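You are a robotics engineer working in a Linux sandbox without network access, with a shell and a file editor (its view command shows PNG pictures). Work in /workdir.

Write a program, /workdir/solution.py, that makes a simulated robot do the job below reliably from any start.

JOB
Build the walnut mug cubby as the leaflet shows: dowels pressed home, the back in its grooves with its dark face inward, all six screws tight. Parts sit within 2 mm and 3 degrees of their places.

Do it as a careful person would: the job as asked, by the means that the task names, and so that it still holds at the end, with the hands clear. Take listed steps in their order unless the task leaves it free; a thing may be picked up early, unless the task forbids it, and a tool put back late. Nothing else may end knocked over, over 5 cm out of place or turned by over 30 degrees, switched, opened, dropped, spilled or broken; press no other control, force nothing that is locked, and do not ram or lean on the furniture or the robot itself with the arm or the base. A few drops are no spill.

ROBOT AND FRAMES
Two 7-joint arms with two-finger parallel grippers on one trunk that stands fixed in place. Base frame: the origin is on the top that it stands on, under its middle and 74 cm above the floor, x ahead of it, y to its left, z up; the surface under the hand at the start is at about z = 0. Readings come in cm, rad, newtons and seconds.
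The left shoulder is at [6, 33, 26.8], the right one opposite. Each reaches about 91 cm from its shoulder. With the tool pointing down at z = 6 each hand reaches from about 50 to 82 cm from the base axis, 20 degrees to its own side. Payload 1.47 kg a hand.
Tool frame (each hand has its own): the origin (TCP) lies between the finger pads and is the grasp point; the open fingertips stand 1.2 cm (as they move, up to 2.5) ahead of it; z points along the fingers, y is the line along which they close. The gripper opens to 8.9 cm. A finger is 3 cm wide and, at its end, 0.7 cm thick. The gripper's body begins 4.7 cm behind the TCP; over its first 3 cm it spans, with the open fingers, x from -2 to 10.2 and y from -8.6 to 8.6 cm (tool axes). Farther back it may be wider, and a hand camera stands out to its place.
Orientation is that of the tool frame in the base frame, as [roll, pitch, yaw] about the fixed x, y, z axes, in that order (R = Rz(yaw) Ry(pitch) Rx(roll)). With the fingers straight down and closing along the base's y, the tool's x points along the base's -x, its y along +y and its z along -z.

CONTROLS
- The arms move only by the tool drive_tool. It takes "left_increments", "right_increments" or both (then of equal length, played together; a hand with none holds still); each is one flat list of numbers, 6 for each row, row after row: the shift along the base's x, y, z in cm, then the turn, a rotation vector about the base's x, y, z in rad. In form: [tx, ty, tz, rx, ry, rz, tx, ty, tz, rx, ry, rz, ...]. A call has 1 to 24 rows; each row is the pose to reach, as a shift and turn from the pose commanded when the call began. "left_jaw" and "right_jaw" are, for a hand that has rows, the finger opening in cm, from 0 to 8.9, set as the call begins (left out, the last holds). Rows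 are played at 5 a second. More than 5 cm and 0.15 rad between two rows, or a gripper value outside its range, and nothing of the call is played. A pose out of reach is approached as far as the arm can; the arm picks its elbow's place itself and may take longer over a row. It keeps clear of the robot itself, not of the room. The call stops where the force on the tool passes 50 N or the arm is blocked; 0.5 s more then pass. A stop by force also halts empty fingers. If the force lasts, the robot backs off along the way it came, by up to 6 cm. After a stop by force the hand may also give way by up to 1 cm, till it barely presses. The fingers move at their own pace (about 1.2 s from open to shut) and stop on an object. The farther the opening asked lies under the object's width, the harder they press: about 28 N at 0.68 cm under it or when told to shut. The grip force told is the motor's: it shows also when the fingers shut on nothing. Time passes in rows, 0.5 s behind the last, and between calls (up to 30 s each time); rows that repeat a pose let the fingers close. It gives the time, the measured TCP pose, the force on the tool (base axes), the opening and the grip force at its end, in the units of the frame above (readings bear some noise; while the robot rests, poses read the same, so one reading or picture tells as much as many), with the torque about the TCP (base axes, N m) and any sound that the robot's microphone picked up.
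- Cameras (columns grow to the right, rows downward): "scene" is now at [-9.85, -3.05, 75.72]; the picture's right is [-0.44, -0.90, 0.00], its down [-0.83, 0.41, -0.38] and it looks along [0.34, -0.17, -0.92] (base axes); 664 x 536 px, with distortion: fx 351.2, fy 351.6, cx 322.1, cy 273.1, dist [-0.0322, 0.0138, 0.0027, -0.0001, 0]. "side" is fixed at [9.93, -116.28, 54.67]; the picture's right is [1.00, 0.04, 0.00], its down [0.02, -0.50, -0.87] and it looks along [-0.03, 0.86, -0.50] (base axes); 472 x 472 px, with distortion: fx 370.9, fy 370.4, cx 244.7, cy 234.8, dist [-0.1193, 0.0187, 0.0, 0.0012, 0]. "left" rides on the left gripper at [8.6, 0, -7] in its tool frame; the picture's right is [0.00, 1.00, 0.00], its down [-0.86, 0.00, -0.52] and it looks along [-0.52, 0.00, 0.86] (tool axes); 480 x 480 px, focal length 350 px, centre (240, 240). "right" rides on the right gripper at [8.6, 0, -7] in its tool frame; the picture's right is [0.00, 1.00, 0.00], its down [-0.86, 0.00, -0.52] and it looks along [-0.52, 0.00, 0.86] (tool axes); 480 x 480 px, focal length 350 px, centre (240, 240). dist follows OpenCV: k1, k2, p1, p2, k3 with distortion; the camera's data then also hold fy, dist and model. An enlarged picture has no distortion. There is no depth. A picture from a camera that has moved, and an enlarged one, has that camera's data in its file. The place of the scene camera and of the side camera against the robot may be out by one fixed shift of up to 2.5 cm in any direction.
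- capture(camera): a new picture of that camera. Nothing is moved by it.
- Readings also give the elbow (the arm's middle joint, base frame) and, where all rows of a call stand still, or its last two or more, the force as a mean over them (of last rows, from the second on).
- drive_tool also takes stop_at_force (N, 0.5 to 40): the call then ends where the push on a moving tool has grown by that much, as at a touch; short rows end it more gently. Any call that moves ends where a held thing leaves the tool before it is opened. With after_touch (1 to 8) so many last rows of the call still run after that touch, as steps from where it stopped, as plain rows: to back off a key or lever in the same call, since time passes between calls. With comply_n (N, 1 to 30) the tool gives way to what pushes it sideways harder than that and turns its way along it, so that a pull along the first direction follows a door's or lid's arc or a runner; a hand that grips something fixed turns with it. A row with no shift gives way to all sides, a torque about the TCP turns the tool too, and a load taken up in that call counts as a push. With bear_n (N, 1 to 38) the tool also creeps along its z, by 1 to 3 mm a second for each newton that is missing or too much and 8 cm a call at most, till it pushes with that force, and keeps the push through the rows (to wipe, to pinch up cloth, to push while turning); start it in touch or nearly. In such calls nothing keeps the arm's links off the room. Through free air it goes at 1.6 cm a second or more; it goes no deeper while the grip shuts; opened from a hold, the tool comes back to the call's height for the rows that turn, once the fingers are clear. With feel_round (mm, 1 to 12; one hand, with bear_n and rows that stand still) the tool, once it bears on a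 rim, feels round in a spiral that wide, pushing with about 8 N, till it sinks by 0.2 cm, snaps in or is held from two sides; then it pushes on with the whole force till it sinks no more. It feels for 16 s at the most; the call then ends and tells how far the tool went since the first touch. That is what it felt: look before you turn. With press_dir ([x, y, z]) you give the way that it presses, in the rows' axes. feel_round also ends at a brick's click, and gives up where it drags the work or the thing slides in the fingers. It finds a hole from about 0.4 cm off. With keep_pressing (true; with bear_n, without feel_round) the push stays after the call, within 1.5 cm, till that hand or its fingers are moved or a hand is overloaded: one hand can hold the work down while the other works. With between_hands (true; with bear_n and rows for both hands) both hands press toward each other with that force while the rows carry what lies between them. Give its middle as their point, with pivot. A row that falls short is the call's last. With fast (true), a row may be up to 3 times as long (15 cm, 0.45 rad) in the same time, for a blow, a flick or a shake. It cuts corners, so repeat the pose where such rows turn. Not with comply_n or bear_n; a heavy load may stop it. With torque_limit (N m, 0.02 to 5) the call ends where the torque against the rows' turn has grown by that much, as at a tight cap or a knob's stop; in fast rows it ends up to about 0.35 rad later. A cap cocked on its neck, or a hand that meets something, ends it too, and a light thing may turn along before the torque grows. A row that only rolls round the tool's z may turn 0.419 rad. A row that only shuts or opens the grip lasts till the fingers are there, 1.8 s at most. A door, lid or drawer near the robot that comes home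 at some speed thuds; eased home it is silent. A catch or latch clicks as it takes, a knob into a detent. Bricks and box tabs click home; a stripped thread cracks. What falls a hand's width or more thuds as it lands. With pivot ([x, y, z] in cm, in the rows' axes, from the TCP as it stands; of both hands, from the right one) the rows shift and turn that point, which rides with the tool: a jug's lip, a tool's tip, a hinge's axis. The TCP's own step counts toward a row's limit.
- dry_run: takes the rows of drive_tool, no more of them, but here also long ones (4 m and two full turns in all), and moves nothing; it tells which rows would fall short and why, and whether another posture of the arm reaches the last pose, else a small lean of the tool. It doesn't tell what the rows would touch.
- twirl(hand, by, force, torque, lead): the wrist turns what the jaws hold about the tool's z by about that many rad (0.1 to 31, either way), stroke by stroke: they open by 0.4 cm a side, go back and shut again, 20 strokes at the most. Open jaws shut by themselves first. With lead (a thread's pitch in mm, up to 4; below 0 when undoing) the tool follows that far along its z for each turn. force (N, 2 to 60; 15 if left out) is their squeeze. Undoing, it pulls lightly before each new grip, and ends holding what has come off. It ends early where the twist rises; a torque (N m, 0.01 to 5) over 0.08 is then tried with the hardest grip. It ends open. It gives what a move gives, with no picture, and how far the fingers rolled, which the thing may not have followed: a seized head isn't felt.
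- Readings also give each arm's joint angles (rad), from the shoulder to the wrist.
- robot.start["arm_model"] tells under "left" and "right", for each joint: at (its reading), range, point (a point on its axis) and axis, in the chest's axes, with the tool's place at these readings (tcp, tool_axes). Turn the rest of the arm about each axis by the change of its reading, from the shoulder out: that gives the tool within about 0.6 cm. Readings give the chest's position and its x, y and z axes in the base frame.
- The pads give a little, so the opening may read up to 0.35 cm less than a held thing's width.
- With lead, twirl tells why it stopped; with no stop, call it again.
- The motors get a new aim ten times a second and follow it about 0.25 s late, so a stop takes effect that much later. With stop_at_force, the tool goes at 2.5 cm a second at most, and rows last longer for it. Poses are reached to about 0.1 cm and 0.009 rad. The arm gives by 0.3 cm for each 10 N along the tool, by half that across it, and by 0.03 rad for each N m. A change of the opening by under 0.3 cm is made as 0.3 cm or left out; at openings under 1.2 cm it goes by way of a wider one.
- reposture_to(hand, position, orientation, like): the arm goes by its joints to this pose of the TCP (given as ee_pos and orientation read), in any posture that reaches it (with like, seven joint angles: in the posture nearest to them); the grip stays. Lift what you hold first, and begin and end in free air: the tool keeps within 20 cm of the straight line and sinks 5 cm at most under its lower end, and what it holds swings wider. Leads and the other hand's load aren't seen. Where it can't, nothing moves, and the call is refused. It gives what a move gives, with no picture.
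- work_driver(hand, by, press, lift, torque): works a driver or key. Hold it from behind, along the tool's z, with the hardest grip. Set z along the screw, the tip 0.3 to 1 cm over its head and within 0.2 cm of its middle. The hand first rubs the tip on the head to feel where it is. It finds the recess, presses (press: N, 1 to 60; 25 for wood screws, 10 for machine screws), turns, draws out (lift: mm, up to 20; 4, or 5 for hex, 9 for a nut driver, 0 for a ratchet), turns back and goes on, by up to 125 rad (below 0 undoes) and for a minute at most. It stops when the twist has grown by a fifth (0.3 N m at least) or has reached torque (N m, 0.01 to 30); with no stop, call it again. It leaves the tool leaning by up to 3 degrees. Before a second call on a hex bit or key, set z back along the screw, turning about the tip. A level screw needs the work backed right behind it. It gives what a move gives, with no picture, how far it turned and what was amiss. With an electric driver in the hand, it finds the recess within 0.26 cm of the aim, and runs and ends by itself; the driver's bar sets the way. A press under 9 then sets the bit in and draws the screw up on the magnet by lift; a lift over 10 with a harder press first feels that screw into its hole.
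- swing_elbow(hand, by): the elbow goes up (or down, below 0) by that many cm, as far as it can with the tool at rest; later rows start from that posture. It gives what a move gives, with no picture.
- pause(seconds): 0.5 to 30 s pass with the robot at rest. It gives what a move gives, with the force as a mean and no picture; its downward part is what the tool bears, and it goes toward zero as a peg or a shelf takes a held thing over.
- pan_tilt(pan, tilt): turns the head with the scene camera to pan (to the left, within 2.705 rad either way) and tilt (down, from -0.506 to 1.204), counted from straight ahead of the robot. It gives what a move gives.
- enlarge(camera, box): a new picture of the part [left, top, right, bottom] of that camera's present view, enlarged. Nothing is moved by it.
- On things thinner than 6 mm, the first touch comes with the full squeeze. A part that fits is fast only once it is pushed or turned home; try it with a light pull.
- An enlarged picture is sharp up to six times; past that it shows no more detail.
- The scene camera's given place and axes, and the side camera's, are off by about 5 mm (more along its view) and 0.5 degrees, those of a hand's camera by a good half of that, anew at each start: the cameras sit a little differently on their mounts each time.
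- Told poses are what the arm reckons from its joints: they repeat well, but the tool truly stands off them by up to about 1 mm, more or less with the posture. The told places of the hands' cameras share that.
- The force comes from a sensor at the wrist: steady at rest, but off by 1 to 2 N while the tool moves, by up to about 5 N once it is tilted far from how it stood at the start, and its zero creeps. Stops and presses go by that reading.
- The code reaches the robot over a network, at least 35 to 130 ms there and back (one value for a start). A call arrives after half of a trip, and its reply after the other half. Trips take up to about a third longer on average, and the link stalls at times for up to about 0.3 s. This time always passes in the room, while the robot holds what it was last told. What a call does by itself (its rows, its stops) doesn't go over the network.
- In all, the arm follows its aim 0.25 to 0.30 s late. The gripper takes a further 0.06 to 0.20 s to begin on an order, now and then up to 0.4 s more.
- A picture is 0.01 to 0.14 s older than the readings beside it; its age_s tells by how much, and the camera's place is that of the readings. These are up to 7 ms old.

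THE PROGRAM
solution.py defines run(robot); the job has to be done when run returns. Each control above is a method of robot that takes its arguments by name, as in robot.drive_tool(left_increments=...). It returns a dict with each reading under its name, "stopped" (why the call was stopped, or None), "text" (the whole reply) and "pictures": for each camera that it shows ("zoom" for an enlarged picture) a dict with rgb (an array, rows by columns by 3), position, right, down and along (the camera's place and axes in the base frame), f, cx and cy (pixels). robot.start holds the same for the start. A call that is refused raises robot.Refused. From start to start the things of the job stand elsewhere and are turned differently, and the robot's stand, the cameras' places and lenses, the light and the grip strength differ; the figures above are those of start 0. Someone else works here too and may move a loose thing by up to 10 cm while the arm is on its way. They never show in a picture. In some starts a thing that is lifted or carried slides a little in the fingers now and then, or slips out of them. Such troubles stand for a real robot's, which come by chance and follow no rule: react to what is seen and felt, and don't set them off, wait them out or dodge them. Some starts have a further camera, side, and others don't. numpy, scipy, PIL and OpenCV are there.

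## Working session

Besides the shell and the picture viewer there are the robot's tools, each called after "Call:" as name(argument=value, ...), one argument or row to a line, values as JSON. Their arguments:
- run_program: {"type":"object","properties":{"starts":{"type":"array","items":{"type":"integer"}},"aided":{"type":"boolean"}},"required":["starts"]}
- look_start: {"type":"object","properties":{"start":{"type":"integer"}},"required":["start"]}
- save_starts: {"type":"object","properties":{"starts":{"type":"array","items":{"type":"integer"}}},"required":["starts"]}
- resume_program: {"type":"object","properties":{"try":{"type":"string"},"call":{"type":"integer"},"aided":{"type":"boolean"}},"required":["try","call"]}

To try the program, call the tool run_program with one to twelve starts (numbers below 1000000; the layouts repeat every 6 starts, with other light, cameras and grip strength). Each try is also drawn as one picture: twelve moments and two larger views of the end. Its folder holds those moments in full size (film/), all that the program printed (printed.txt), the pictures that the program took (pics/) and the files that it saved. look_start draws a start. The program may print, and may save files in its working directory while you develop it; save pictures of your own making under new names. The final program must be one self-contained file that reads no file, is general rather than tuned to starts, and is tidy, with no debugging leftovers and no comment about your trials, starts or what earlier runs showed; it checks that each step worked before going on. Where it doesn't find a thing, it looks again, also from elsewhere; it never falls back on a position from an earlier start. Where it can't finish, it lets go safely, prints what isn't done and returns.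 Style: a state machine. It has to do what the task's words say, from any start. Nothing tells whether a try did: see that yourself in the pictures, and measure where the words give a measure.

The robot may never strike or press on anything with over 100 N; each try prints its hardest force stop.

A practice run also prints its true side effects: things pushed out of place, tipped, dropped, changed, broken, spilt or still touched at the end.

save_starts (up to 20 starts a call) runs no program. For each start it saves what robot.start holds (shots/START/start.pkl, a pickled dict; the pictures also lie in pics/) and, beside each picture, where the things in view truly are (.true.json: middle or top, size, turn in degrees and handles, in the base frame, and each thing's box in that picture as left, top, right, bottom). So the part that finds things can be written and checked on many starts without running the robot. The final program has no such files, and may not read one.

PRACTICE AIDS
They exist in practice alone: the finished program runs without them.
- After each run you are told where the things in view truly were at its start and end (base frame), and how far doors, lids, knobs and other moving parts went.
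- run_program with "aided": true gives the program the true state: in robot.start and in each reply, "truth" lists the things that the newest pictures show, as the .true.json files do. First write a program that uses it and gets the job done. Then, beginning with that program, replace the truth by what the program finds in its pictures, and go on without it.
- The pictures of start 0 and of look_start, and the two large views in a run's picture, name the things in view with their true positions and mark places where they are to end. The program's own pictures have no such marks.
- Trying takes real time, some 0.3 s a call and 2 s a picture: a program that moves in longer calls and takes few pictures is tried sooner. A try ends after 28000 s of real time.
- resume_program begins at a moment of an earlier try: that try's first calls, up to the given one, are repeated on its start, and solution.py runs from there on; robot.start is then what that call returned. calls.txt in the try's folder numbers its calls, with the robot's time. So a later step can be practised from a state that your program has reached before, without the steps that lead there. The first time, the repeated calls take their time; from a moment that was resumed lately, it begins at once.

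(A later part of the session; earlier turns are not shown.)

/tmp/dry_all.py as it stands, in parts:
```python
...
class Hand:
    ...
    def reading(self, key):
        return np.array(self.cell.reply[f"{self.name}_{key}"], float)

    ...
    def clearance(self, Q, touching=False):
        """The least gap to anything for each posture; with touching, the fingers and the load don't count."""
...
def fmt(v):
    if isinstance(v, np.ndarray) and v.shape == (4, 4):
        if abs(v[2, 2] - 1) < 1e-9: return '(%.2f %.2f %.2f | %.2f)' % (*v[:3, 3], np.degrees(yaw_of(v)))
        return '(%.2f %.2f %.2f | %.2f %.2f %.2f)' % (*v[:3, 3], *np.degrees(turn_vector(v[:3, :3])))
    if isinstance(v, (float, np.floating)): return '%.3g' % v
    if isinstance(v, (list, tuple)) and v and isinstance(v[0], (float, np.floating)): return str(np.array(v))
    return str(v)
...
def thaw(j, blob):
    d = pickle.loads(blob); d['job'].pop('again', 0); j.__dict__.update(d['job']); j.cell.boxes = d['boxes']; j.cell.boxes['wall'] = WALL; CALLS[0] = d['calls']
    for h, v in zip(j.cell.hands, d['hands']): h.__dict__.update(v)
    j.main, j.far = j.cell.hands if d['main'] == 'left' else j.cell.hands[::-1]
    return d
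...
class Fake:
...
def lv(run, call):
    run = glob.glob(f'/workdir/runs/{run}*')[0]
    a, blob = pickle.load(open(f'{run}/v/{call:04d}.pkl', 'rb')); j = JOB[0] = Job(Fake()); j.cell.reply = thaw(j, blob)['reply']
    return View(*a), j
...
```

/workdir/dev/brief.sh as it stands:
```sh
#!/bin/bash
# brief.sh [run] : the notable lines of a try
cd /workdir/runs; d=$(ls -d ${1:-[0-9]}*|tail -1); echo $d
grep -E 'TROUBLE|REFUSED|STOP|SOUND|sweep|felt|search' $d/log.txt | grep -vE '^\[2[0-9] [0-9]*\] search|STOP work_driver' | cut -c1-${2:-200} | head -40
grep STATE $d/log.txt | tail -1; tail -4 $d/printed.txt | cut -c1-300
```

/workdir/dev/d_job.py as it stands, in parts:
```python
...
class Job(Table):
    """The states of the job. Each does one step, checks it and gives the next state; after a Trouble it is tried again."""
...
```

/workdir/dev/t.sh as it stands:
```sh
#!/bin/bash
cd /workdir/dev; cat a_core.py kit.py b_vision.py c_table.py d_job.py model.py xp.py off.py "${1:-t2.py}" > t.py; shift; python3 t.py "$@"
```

```bash
cd /workdir/dev; ./brief.sh 063_start17; grep -A300 "STATE fetch_driver" ../runs/063_start17/log.txt | cut -c1-190 | sed -n 1,140p
```

```text
063_start17
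[33 44] search rack (25.31 68.28 0.00 | 16.39) 0.89
[33 44] search cubby (21.00 25.25 0.00 | -6.17) 0.922
[33 44] search driver (31.09 -13.75 0.00 | 0.00) 0.581
[33 44] search block (31.06 -9.72 0.00 | 0.00) 0.86
[33 44] search stand (14.19 -9.84 0.00 | 9.44) 0.762
[33 44] search leaflet (54.88 22.12 0.00 | -16.28) 0.922
[62 97] search cubby (27.95 23.59 0.00 | 13.04) 0.933
[156 239] STOP drive_tool stopped in row 10 (left hand): it sank and bears again, or is held from two sides; the commanded pose is now the measured one [0.  0.  0.5] [0.3 0.  0.2]
[156 246] felt [0.201 0.151 1.25 ] stopped in row 10 (left hand): it sank and bears again, or is held from two sides; the commanded pose is now the measured one
[435 755] STOP drive_tool stopped in row 10 (left hand): it sank and bears again, or is held from two sides; the commanded pose is now the measured one [0.5 0.5 0.7] [-0.2  0.1  0.4]
[435 758] felt [ 0.021 -0.002  0.67 ] stopped in row 10 (left hand): it sank and bears again, or is held from two sides; the commanded pose is now the measured one
[782 1503] TROUBLE fetch_screw the left hand was stopped: out of reach None
[894 1976] TROUBLE fetch_screw the left hand was stopped: out of reach None
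[914 2010] TROUBLE fetch_screw the screw isn't seen in the stand None
[929 2031] TROUBLE return_driver the driver doesn't go into its hole None
[940 2044] TROUBLE return_driver the driver doesn't go into its hole None
[955 2061] TROUBLE return_driver the driver doesn't go into its hole None
[969 2077] TROUBLE return_driver the driver doesn't go into its hole None
[982 2092] TROUBLE return_driver the driver doesn't go into its hole None
[994 2107] TROUBLE return_driver the driver doesn't go into its hole None
[994 2107] STATE return_driver top [-4.8  0.  21.5] real 1465
return_driver: the driver doesn't go into its hole
While letting go: the driver doesn't go into its hole
While letting go: the left hand can't reach its place
Not done: 0 dowels, 2 screws, parts []
[727 1312] STATE fetch_driver top [-4.8 16.2 21.5] real 859
[732 1320] track block [-0.225 -0.097 -0.103] share 1 [1.] doubt [0.029 0.028 0.004]
[736 1324] driver [ 30.724 -14.187] [4.12  4.122] 0.231
[741 1333] STATE gauge_bit top [-4.8 16.2 21.5] real 870
[744 1338] bit at [ 0.    0.   18.76] bar [  2.025 -15.724]
[744 1338] bit 0.364 [-0.004 -0.073]
[744 1338] spot [-0.142  0.035] 0.812 16
[744 1338] tip [ 0.193  0.094 18.76 ] (-0.04 -4.30 0.00 | 0.59)
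[745 1339] STATE fetch_screw top [-4.8 16.2 21.5] real 873
[749 1347] track stand [-0.05   0.063  0.131] share 1 [1.] doubt [0.026 0.033 0.004]
[751 1348] bit at [ 0.198  0.098 18.76 ] bar [  2.036 -15.737]
[751 1348] spot [0.108 0.015] 1 16
[751 1348] bit 0.282 [-0.004 -0.073]
[753 1391] worked None bit at [14.257 -2.551  5.699]
[756 1395] bit at [ 0.188  0.096 18.76 ] bar [  2.025 -15.724]
[756 1395] shank 0.0974
[756 1395] picked -0.000507
[756 1395] STATE drive_screw top [-4.8 16.2 21.5] real 916
[763 1407] track cubby [ 0.084 -0.071  0.125] share 0.957 [0.975 0.797] doubt [0.017 0.014 0.001]
[765 1408] bit at [ 0.173  0.096 18.76 ] bar [  2.025 -15.68 ]
[765 1408] shank 0.163
[768 1410] STOP work_driver the driver has come to a stand: the screw is home, or wants a harder push [ 1.   0.6 -2.7] [-0.6 -0.5  0.8]
[768 1442] worked the driver has come to a stand: the screw is home, or wants a harder push bit at [20.414 40.346 21.379]
[769 1444] STATE check_screw top [-4.8 16.2 21.5] real 957
[771 1445] bit at [ 0.199  0.086 18.76 ] bar [  1.993 -15.754]
[771 1445] shank -0.00312
[771 1445] spot [-0.056  0.029] 1 16
[771 1445] STATE fetch_screw top [ 3.5 16.2 21.5] real 958
[777 1457] track stand [ 0.05   0.036 -0.076] share 0.99 [0.969] doubt [0.023 0.022 0.003]
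[779 1458] bit at [ 0.191  0.079 18.76 ] bar [  1.972 -15.733]
[779 1458] spot [ 0.007 -0.027] 1 16
[779 1458] bit 0.199 [-0.004 -0.077]
[781 1502] worked None bit at [ 16.944 -17.504   5.478]
[782 1503] TROUBLE fetch_screw the left hand was stopped: out of reach None
[782 1503] STATE fetch_screw top [ 3.5 16.2 21.5] real 998
[794 1520] track stand [-0.011 -0.029 -0.032] share 1 [1.] doubt [0.04  0.027 0.006]
[796 1521] bit at [ 0.204  0.08  18.76 ] bar [  1.972 -15.611]
[796 1521] spot [0.031 0.004] 1 16
[796 1521] bit 0.207 [-0.003 -0.076]
[798 1563] worked None bit at [ 16.175 -14.312   5.772]
[801 1567] bit at [ 0.213  0.113 18.76 ] bar [  2.025 -15.581]
[801 1567] shank 0.281
[801 1567] picked 0.0718
[801 1567] STATE drive_screw top [ 3.5 16.2 21.5] real 1045
[808 1579] track cubby [-0.079  0.052  0.018] share 0.802 [0.75  0.979] doubt [0.014 0.015 0.001]
[810 1581] bit at [ 0.209  0.102 18.76 ] bar [  1.992 -15.572]
[810 1581] shank 0.167
[813 1583] STOP work_driver the driver has come to a stand: the screw is home, or wants a harder push [ 1.2  0.4 -2.5] [-0.5 -0.2  0.8]
[813 1619] worked the driver has come to a stand: the screw is home, or wants a harder push bit at [28.72  41.423 21.329]
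[814 1621] STATE check_screw top [ 3.5 16.2 21.5] real 1094
[816 1622] bit at [ 0.197  0.084 18.76 ] bar [  1.937 -15.536]
[816 1622] shank 0.00353
[816 1622] spot [ 0.045 -0.038] 1 16
[816 1622] STATE fetch_screw top [ -4.8 -16.2  21.5] real 1096
[822 1633] track stand [-0.011  0.    -0.078] share 0.923 [1.] doubt [0.02  0.5   0.003]
[825 1637] track stand [-0.08  0.13 -0.01] share 1 [1.] doubt [0.025 0.027 0.004]
[828 1641] track stand [ 0.075  0.014 -0.036] share 1 [1.] doubt [0.02  0.075 0.003]
[830 1642] bit at [ 0.191  0.102 18.76 ] bar [  1.992 -15.52 ]
[830 1642] spot [ 0.036 -0.046] 1 16
[830 1642] bit 0.288 [-0.003 -0.076]
[833 1644] STOP work_driver nothing hangs on the bit [ 0.7  0.3 -2.8] [-0.4 -0.3  1. ]
[833 1743] worked nothing hangs on the bit bit at [15.063 -5.229  7.083]
[836 1746] bit at [ 0.207  0.113 18.397] bar [  2.025 -14.914]
[836 1746] shank 0.00799
[836 1746] STATE fetch_screw top [ -4.8 -16.2  21.5] real 1172
[839 1748] track stand [-0.15  -0.001  0.327] share 1 [1.] doubt [0.019 0.5   0.003]
[842 1752] track stand [-0.239 -0.312  0.301] share 1 [1.] doubt [0.024 0.028 0.004]
[845 1756] track stand [0.088 0.    0.031] share 1 [1.] doubt [0.016 0.5   0.003]
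[847 1757] bit at [ 0.197  0.114 18.397] bar [  2.026 -14.886]
[847 1757] spot [-0.071 -0.121] 1 16
[847 1757] bit 0.189 [-0.006 -0.069]
[849 1786] worked None bit at [12.187 -9.209  6.178]
[852 1789] bit at [ 0.089  0.06  18.397] bar [  2.002 -14.864]
[852 1789] shank 0.268
[852 1789] picked 0.478
[852 1789] STATE drive_screw top [ -4.8 -16.2  21.5] real 1203
[856 1794] track cubby [ 0.065  0.021 -0.058] share 0.901 [0.883 0.812] doubt [0.009 0.013 0.001]
[858 1796] bit at [-0.077  0.064 18.875] bar [  2.01  -14.849]
[858 1796] shank 0.112
[860 1797] STOP work_driver the driver has come to a stand: the screw is home, or wants a harder push [ 1.2  0.6 -2.9] [-0.3 -0.2  1. ]
[860 1829] worked the driver has come to a stand: the screw is home, or wants a harder push bit at [24.823  8.262 21.325]
[861 1831] STATE check_screw top [ -4.8 -16.2  21.5] real 1242
[863 1832] bit at [-0.086  0.053 18.875] bar [  1.978 -14.822]
[863 1832] shank -0.0249
[863 1832] spot [-0.061 -0.046] 1 16
[863 1832] STATE fetch_screw top [  3.5 -16.2  21.5] real 1244
[867 1838] track stand [-0.016  0.033 -0.021] share 1 [1.] doubt [0.027 0.032 0.005]
[869 1839] bit at [-0.101  0.072 18.875] bar [  2.036 -14.778]
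[869 1839] spot [-0.072 -0.139] 1 16
[869 1839] bit 0.197 [-0.006 -0.07 ]
[871 1871] worked None bit at [ 12.628 -11.949   5.585]
[874 1874] bit at [-0.152  0.035 18.875] bar [  1.977 -14.771]
[874 1874] shank 0.273
[874 1874] picked -0.115
[874 1874] STATE drive_screw top [  3.5 -16.2  21.5] real 1272
[878 1880] track cubby [-0.118  0.016  0.069] share 0.803 [0.782 0.969] doubt [0.02  0.02  0.001]
[880 1881] bit at [-0.147  0.038 18.875] bar [  1.988 -14.784]
[880 1881] shank 0.111
[882 1883] STOP work_driver the driver has come to a stand: the screw is home, or wants a harder push [ 1.2  0.1 -3. ] [-0.5 -0.1  1.1]
[882 1917] worked the driver has come to a stand: the screw is home, or wants a harder push bit at [33.065  9.353 21.255]
[883 1919] STATE check_screw top [  3.5 -16.2  21.5] real 1312
[885 1920] bit at [-0.207  0.019 18.875] bar [  1.931 -14.612]
[885 1920] shank 0.0175
[885 1920] spot [ 0.016 -0.059] 1 16
[885 1920] STATE fetch_screw top [-4.8  0.  21.5] real 1314
[889 1927] track stand [-0.101 -0.018  0.145] share 0.978 [0.944] doubt [0.024 0.022 0.003]
[891 1928] bit at [-0.208  0.003 18.875] bar [  1.882 -14.609]
[891 1928] spot [ 0.037 -0.039] 1 16
[891 1928] bit 0.187 [-0.005 -0.073]
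[893 1976] worked None bit at [ 16.68  -17.611   4.945]
[894 1976] TROUBLE fetch_screw the left hand was stopped: out of reach None
[894 1976] STATE fetch_screw top [-4.8  0.  21.5] real 1352
[906 2000] track stand [0.17  0.002 0.783] share 0.972 [0.958] doubt [0.027 0.5   0.003]
[909 2004] track stand [0.12  0.566 0.944] share 0.879 [0.879] doubt [0.025 0.028 0.004]
[912 2008] track stand [ 0.053 -0.    -0.162] share 0.972 [0.972] doubt [0.025 0.5   0.003]
[914 2010] bit at [-0.175 -0.309 21.969] bar [  0.891 -19.767]
[914 2010] spot [ 0.111 -0.141] 0.25 16
[914 2010] TROUBLE fetch_screw the screw isn't seen in the stand None
[914 2010] STATE fetch_screw top [-4.8  0.  21.5] real 1389
[914 2010] STATE return_driver top [-4.8  0.  21.5] real 1389
[918 2018] track block [-0.017 -0.043 -0.371] share 0.88 [0.88] doubt [0.018 0.021 0.003]
[920 2019] bit at [-0.158 -0.297 21.969] bar [  0.928 -19.816]
[924 2023] bit at [-0.17  -0.288 21.969] bar [  0.955 -19.78 ]
[924 2023] bit 0.0494 [-0.001 -0.065]
[924 2023] spot [0.01  0.008] 0.375 16
[926 2027] holstered [0.039 0.024 2.861] [ 1.   0.6 -1.9]
[929 2031] TROUBLE return_driver the driver doesn't go into its hole None
[929 2031] STATE return_driver top [-4.8  0.  21.5] real 1404
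[932 2033] track block [-0.039 -0.025  0.054] share 0.892 [0.892] doubt [0.017 0.021 0.003]
[934 2034] bit at [ 0.114 -0.093 21.969] bar [  1.001 -19.784]
[937 2037] bit at [ 0.109 -0.097 21.969] bar [  0.989 -19.77 ]
[937 2037] bit 0.0543 [-0.    -0.061]
[937 2037] spot [0.05  0.007] 0.625 16
[939 2042] holstered [ 0.053 -0.007  2.861] [ 1.   0.5 -1.9]
[940 2044] TROUBLE return_driver the driver doesn't go into its hole None
[940 2044] STATE return_driver top [-4.8  0.  21.5] real 1415
[944 2048] track block [ 0.021 -0.001  0.014] share 0.905 [0.905] doubt [0.017 0.022 0.003]
[946 2049] bit at [-0.018 -0.052 21.969] bar [  1.046 -19.77 ]
[950 2053] bit at [-0.034 -0.053 21.969] bar [  1.042 -19.727]
[950 2053] bit 0.05 [-0.001 -0.085]
```

```bash
cd /workdir/dev; grep -A300 "STATE fetch_driver" ../runs/063_start18/log.txt | grep -E "worked|picked|spot|bit at|holster" | cut -c1-190 | tail -62
```

```text
[825 1504] worked None bit at [  3.368 -76.272   5.819]
[828 1507] bit at [ 0.196  0.079 18.74 ] bar [  0.405 -15.152]
[828 1507] picked 0.119
[838 1524] bit at [ 0.189  0.066 18.74 ] bar [  0.365 -15.133]
[840 1554] worked the driver has come to a stand: the screw is home, or wants a harder push bit at [23.876 -7.041 21.53 ]
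[843 1557] bit at [ 0.113  0.077 18.74 ] bar [  0.397 -14.914]
[843 1557] spot [-0.041  0.081] 1 16
[853 1573] bit at [ 0.126  0.071 18.74 ] bar [  0.382 -14.954]
[853 1573] spot [0.018 0.004] 1 16
[857 1606] worked None bit at [ 10.61  -63.223   5.72 ]
[860 1609] bit at [ 0.072  0.094 18.74 ] bar [  0.405 -14.819]
[860 1609] picked 0.0196
[868 1622] bit at [ 0.064  0.087 18.74 ] bar [  0.385 -14.797]
[870 1652] worked the driver has come to a stand: the screw is home, or wants a harder push bit at [32.171 -7.773 21.451]
[873 1655] bit at [ 0.005  0.082 18.74 ] bar [  0.369 -14.629]
[873 1655] spot [0.007 0.058] 1 16
[881 1668] bit at [ 0.007  0.08  18.74 ] bar [  0.365 -14.634]
[881 1668] spot [ 0.056 -0.04 ] 1 16
[883 1696] worked None bit at [  9.101 -65.884   5.67 ]
[886 1699] bit at [ 0.005  0.064 18.74 ] bar [  0.31  -14.628]
[886 1699] picked -0.03
[892 1707] bit at [ 0.009  0.073 18.74 ] bar [  0.338 -14.639]
[894 1736] worked the driver has come to a stand: the screw is home, or wants a harder push bit at [ 21.317 -39.559  21.4  ]
[897 1739] bit at [-0.068  0.036 18.74 ] bar [  0.227 -14.418]
[897 1739] spot [-0.071  0.011] 1 16
[902 1746] bit at [-0.07   0.045 18.74 ] bar [  0.254 -14.413]
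[902 1746] spot [-0.024 -0.056] 1 16
[904 1792] worked None bit at [  4.675 -73.666   5.741]
[907 1796] bit at [-0.166  0.032 18.74 ] bar [  0.262 -14.104]
[907 1796] picked 0.0411
[913 1804] bit at [-0.162  0.025 18.74 ] bar [  0.241 -14.114]
[915 1836] worked the driver has come to a stand: the screw is home, or wants a harder push bit at [ 29.521 -40.185  21.44 ]
[918 1840] bit at [-0.178  0.017 18.74 ] bar [  0.216 -14.069]
[918 1840] spot [0.014 0.004] 1 16
[925 1848] bit at [-0.193  0.012 18.74 ] bar [  0.201 -14.026]
[925 1848] spot [ 0.024 -0.023] 1 16
[927 1892] worked None bit at [  5.084 -66.89    5.76 ]
[930 1896] bit at [-0.167  0.026 18.74 ] bar [  0.262 -14.056]
[930 1896] picked 0.0596
[941 1911] bit at [-0.166  0.019 18.74 ] bar [  0.241 -14.061]
[943 1944] worked the driver has come to a stand: the screw is home, or wants a harder push bit at [ 22.57  -23.239  21.51 ]
[946 1946] bit at [-0.19   0.004 18.74 ] bar [  0.196 -13.991]
[946 1946] spot [-0.004  0.007] 1 16
[956 1962] bit at [-0.196  0.006 18.74 ] bar [  0.201 -13.973]
[956 1962] spot [ 0.005 -0.027] 1 16
[958 2004] worked None bit at [  3.579 -69.498   5.719]
[961 2008] bit at [-0.221  0.007 18.74 ] bar [  0.214 -13.913]
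[961 2008] picked 0.0193
[970 2023] bit at [-0.213 -0.002 18.74 ] bar [  0.188 -13.937]
[972 2054] worked the driver has come to a stand: the screw is home, or wants a harder push bit at [ 30.851 -23.905  21.389]
[975 2057] bit at [-0.255 -0.018 18.74 ] bar [  0.14  -13.817]
[975 2057] spot [0.011 0.03 ] 1 16
[980 2065] bit at [-0.273 -0.019 18.74 ] bar [  0.135 -13.766]
[983 2068] bit at [-0.264 -0.02  18.74 ] bar [  0.134 -13.793]
[983 2068] spot [0.122 0.037] 0.812 16
[985 2074] holstered [ 0.046 -0.041 -0.05 ] [-0.8  0.  -1.6]
[1001 2094] spot [-0.044  0.018] 1 16
[1001 2094] spot [-0.049 -0.005] 1 16
[1001 2094] spot [0. 0.] 0 0
[1001 2094] spot [-0.031  0.011] 1 16
[1001 2094] spot [-0.031 -0.018] 1 16
[1001 2094] spot [-0.038 -0.012] 1 16
```

```bash
cd /workdir/runs/063_start17; ls | head -20; grep -nE "^ *(78[0-3]|89[2-9]|90[0-6])[ :.]" calls.txt | cut -c1-330; cd /workdir/dev; cat > t2.py <<'E'
for k in range(12):
    f=sorted(glob.glob('/workdir/runs/063_start17/s/*fetch_screw*'))[k:k+1]
    if not f: break
    j=JOB[0]=Job(Fake()); j.cell.reply=thaw(j,open(f[0],'rb').read())['reply']; h=j.main
    print(f[0][-22:],fmt(h.T),h.q,h.force,h.clearance([h.q],True),j.far.q)
for c in (779,891,796):
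    v,j=lv('063_start17',c); h=j.main; print(c,fmt(h.T),h.q,h.clearance([h.q],True), h.reading('elbow'))
print(h.arm.low,h.arm.high)
E
./t.sh t2.py
```

```text
calls.txt
film
film.png
log.txt
pics
printed.txt
s
solution.py
v
780:780 1459.5 s drive_tool
781:781 1502.2 s work_driver
782:782 1503.0 s drive_tool
783:783 1507.3 s drive_tool
892:892 1929.3 s drive_tool
893:893 1975.5 s work_driver
894:894 1976.3 s drive_tool
895:895 1988.4 s drive_tool
896:896 1989.5 s drive_tool
897:897 1990.7 s reposture_to
898:898 1991.9 s drive_tool
899:899 1992.7 s drive_tool
900:900 1993.9 s reposture_to
901:901 1995.0 s drive_tool
902:902 1996.6 s drive_tool
903:903 1998.4 s reposture_to
904:904 1999.4 s drive_tool
905:905 2000.5 s pause
906:906 2000.6 s capture
s/0745_fetch_screw.pkl (30.70 -14.22 39.76 | -179.79 -0.63 0.00) [ 0.698  0.274  0.503  1.239 -0.133  1.663  1.178] [ 0.9  0.5 -3.1] [17.189] [-1.751 -0.056 -0.101  1.396 -0.002  1.805  0.005]
s/0771_fetch_screw.pkl (20.25 40.45 45.56 | 179.34 12.66 -0.16) [-0.236 -0.902 -0.086  2.046 -0.072  2.    -0.178] [ 0.9  0.4 -2.9] [10.29] [-1.749 -0.056 -0.103  1.395 -0.002  1.805  0.005]
s/0782_fetch_screw.pkl (16.99 -17.52 24.24 | -113.07 139.17 0.68) [ 0.288  1.241  1.885  1.705 -1.187  1.833  0.318] [ 0.8  0.6 -2.5] [-0.175] [-1.749 -0.056 -0.105  1.395 -0.002  1.805  0.005]
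s/0816_fetch_screw.pkl (28.27 41.58 45.57 | 179.53 12.59 0.00) [-0.216 -0.681 -0.077  1.955 -0.051  1.868 -0.15 ] [ 1.   0.3 -2.9] [10.377] [-1.745 -0.056 -0.106  1.395 -0.002  1.805  0.007]
s/0836_fetch_screw.pkl (15.02 -5.15 29.68 | -135.93 117.79 0.30) [ 1.136 -0.297  0.176  2.142  0.054  1.297 -0.136] [ 1.1  0.5 -2.8] [9.208] [-1.744 -0.056 -0.108  1.396 -0.002  1.805  0.007]
s/0863_fetch_screw.pkl (24.94 8.23 45.64 | -170.67 56.94 -0.05) [ 0.801 -0.459  0.077  1.812  0.033  1.787  0.234] [ 1.1  0.6 -3. ] [17.801] [-1.744 -0.056 -0.108  1.395 -0.002  1.805  0.007]
s/0885_fetch_screw.pkl (33.06 9.40 45.64 | -170.61 56.92 0.21) [ 0.627 -0.305  0.07   1.688  0.019  1.763  0.051] [ 1.   0.3 -3.1] [16.711] [-1.742 -0.056 -0.11   1.396 -0.002  1.805  0.007]
s/0894_fetch_screw.pkl (16.71 -17.70 23.82 | 113.05 -139.71 0.17) [ 0.312  1.34   1.946  1.719 -1.271  1.89   0.347] [ 1.   0.5 -3. ] [-0.3] [-1.742 -0.056 -0.11   1.395 -0.002  1.805  0.007]
s/0914_fetch_screw.pkl (14.46 -5.19 26.37 | -137.34 115.68 -0.11) [ 1.169 -0.286  0.168  2.227  0.044  1.201 -0.086] [ 0.8  0.5 -3.3] [8.04] [-1.742 -0.056 -0.11   1.395 -0.002  1.805  0.007]
779 (16.46 -17.07 26.21 | -170.86 56.34 -0.04) [ 0.862  0.14   0.536  1.796 -0.077  1.227  0.784] [6.539] [ 9.51 24.8  55.2 ]
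891 (16.72 -17.51 26.36 | -170.76 56.59 0.42) [ 0.92   0.154  0.475  1.77  -0.072  1.239  0.773] [6.095] [ 9.59 24.3  55.  ]
796 (16.35 -13.91 26.22 | 135.91 -117.53 -0.19) [ 1.168  0.014  0.185  1.927  0.002  1.199 -0.073] [4.012] [ 7.32 27.51 55.99]
[-3.054 -2.025 -3.054 -0.052 -3.054 -1.658 -3.054] [3.054 2.059 3.054 3.159 3.054 3.107 3.054]
```

```bash
cd /workdir; ls; ls dev runs | head -150; wc -l dev/*.py
```

```text
__pycache__
dev
pics
runs
shots
solution.py
start0
dev:
a_core.py
b_vision.py
brief.sh
c_table.py
d_job.py
dry.py
dry.sh
hop.py
hop.sh
kit.py
last.sh
lastv.py
mk.sh
model.py
mont.py
off.py
old
sub.py
t.py
t.sh
t2.py
t3.py
t4.py
up.txt
xp.py

runs:
002_start2
003_start2
004_start1
005_start1
006_start1
007_start1
008_start3
009_start1
010_start1
011_start1
012_start1
013_start1
014_start1
015_start0
015_start1
015_start2
016_start0
016_start3
016_start5
017_start5
018_start5
019_start5
020_start5
021_start5
022_start5
023_start5
024_start5
025_start5
026_start5
027_start5
028_start5
029_start5
030_start5
031_start5
032_start5
033_start5
034_start5
035_start5
036_start5
037_start5
038_start5
039_start5
040_start5
041_start5
042_start5
043_start5
044_start5
045_start5
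046_start5
047_start5
048_start5
049_start5
050_start5
051_start5
052_start5
053_start6
054_start7
055_start7
056_start8
057_start14
058_start15
059_start15
060_start15
061_start15
062_start16
063_start17
063_start18
   589 dev/a_core.py
   344 dev/b_vision.py
   233 dev/c_table.py
   721 dev/d_job.py
   103 dev/dry.py
     6 dev/hop.py
    62 dev/kit.py
     4 dev/lastv.py
     1 dev/model.py
     9 dev/mont.py
    58 dev/off.py
     2 dev/sub.py
  2094 dev/t.py
     8 dev/t2.py
    29 dev/t3.py
    13 dev/t4.py
    78 dev/xp.py
  4354 total
```

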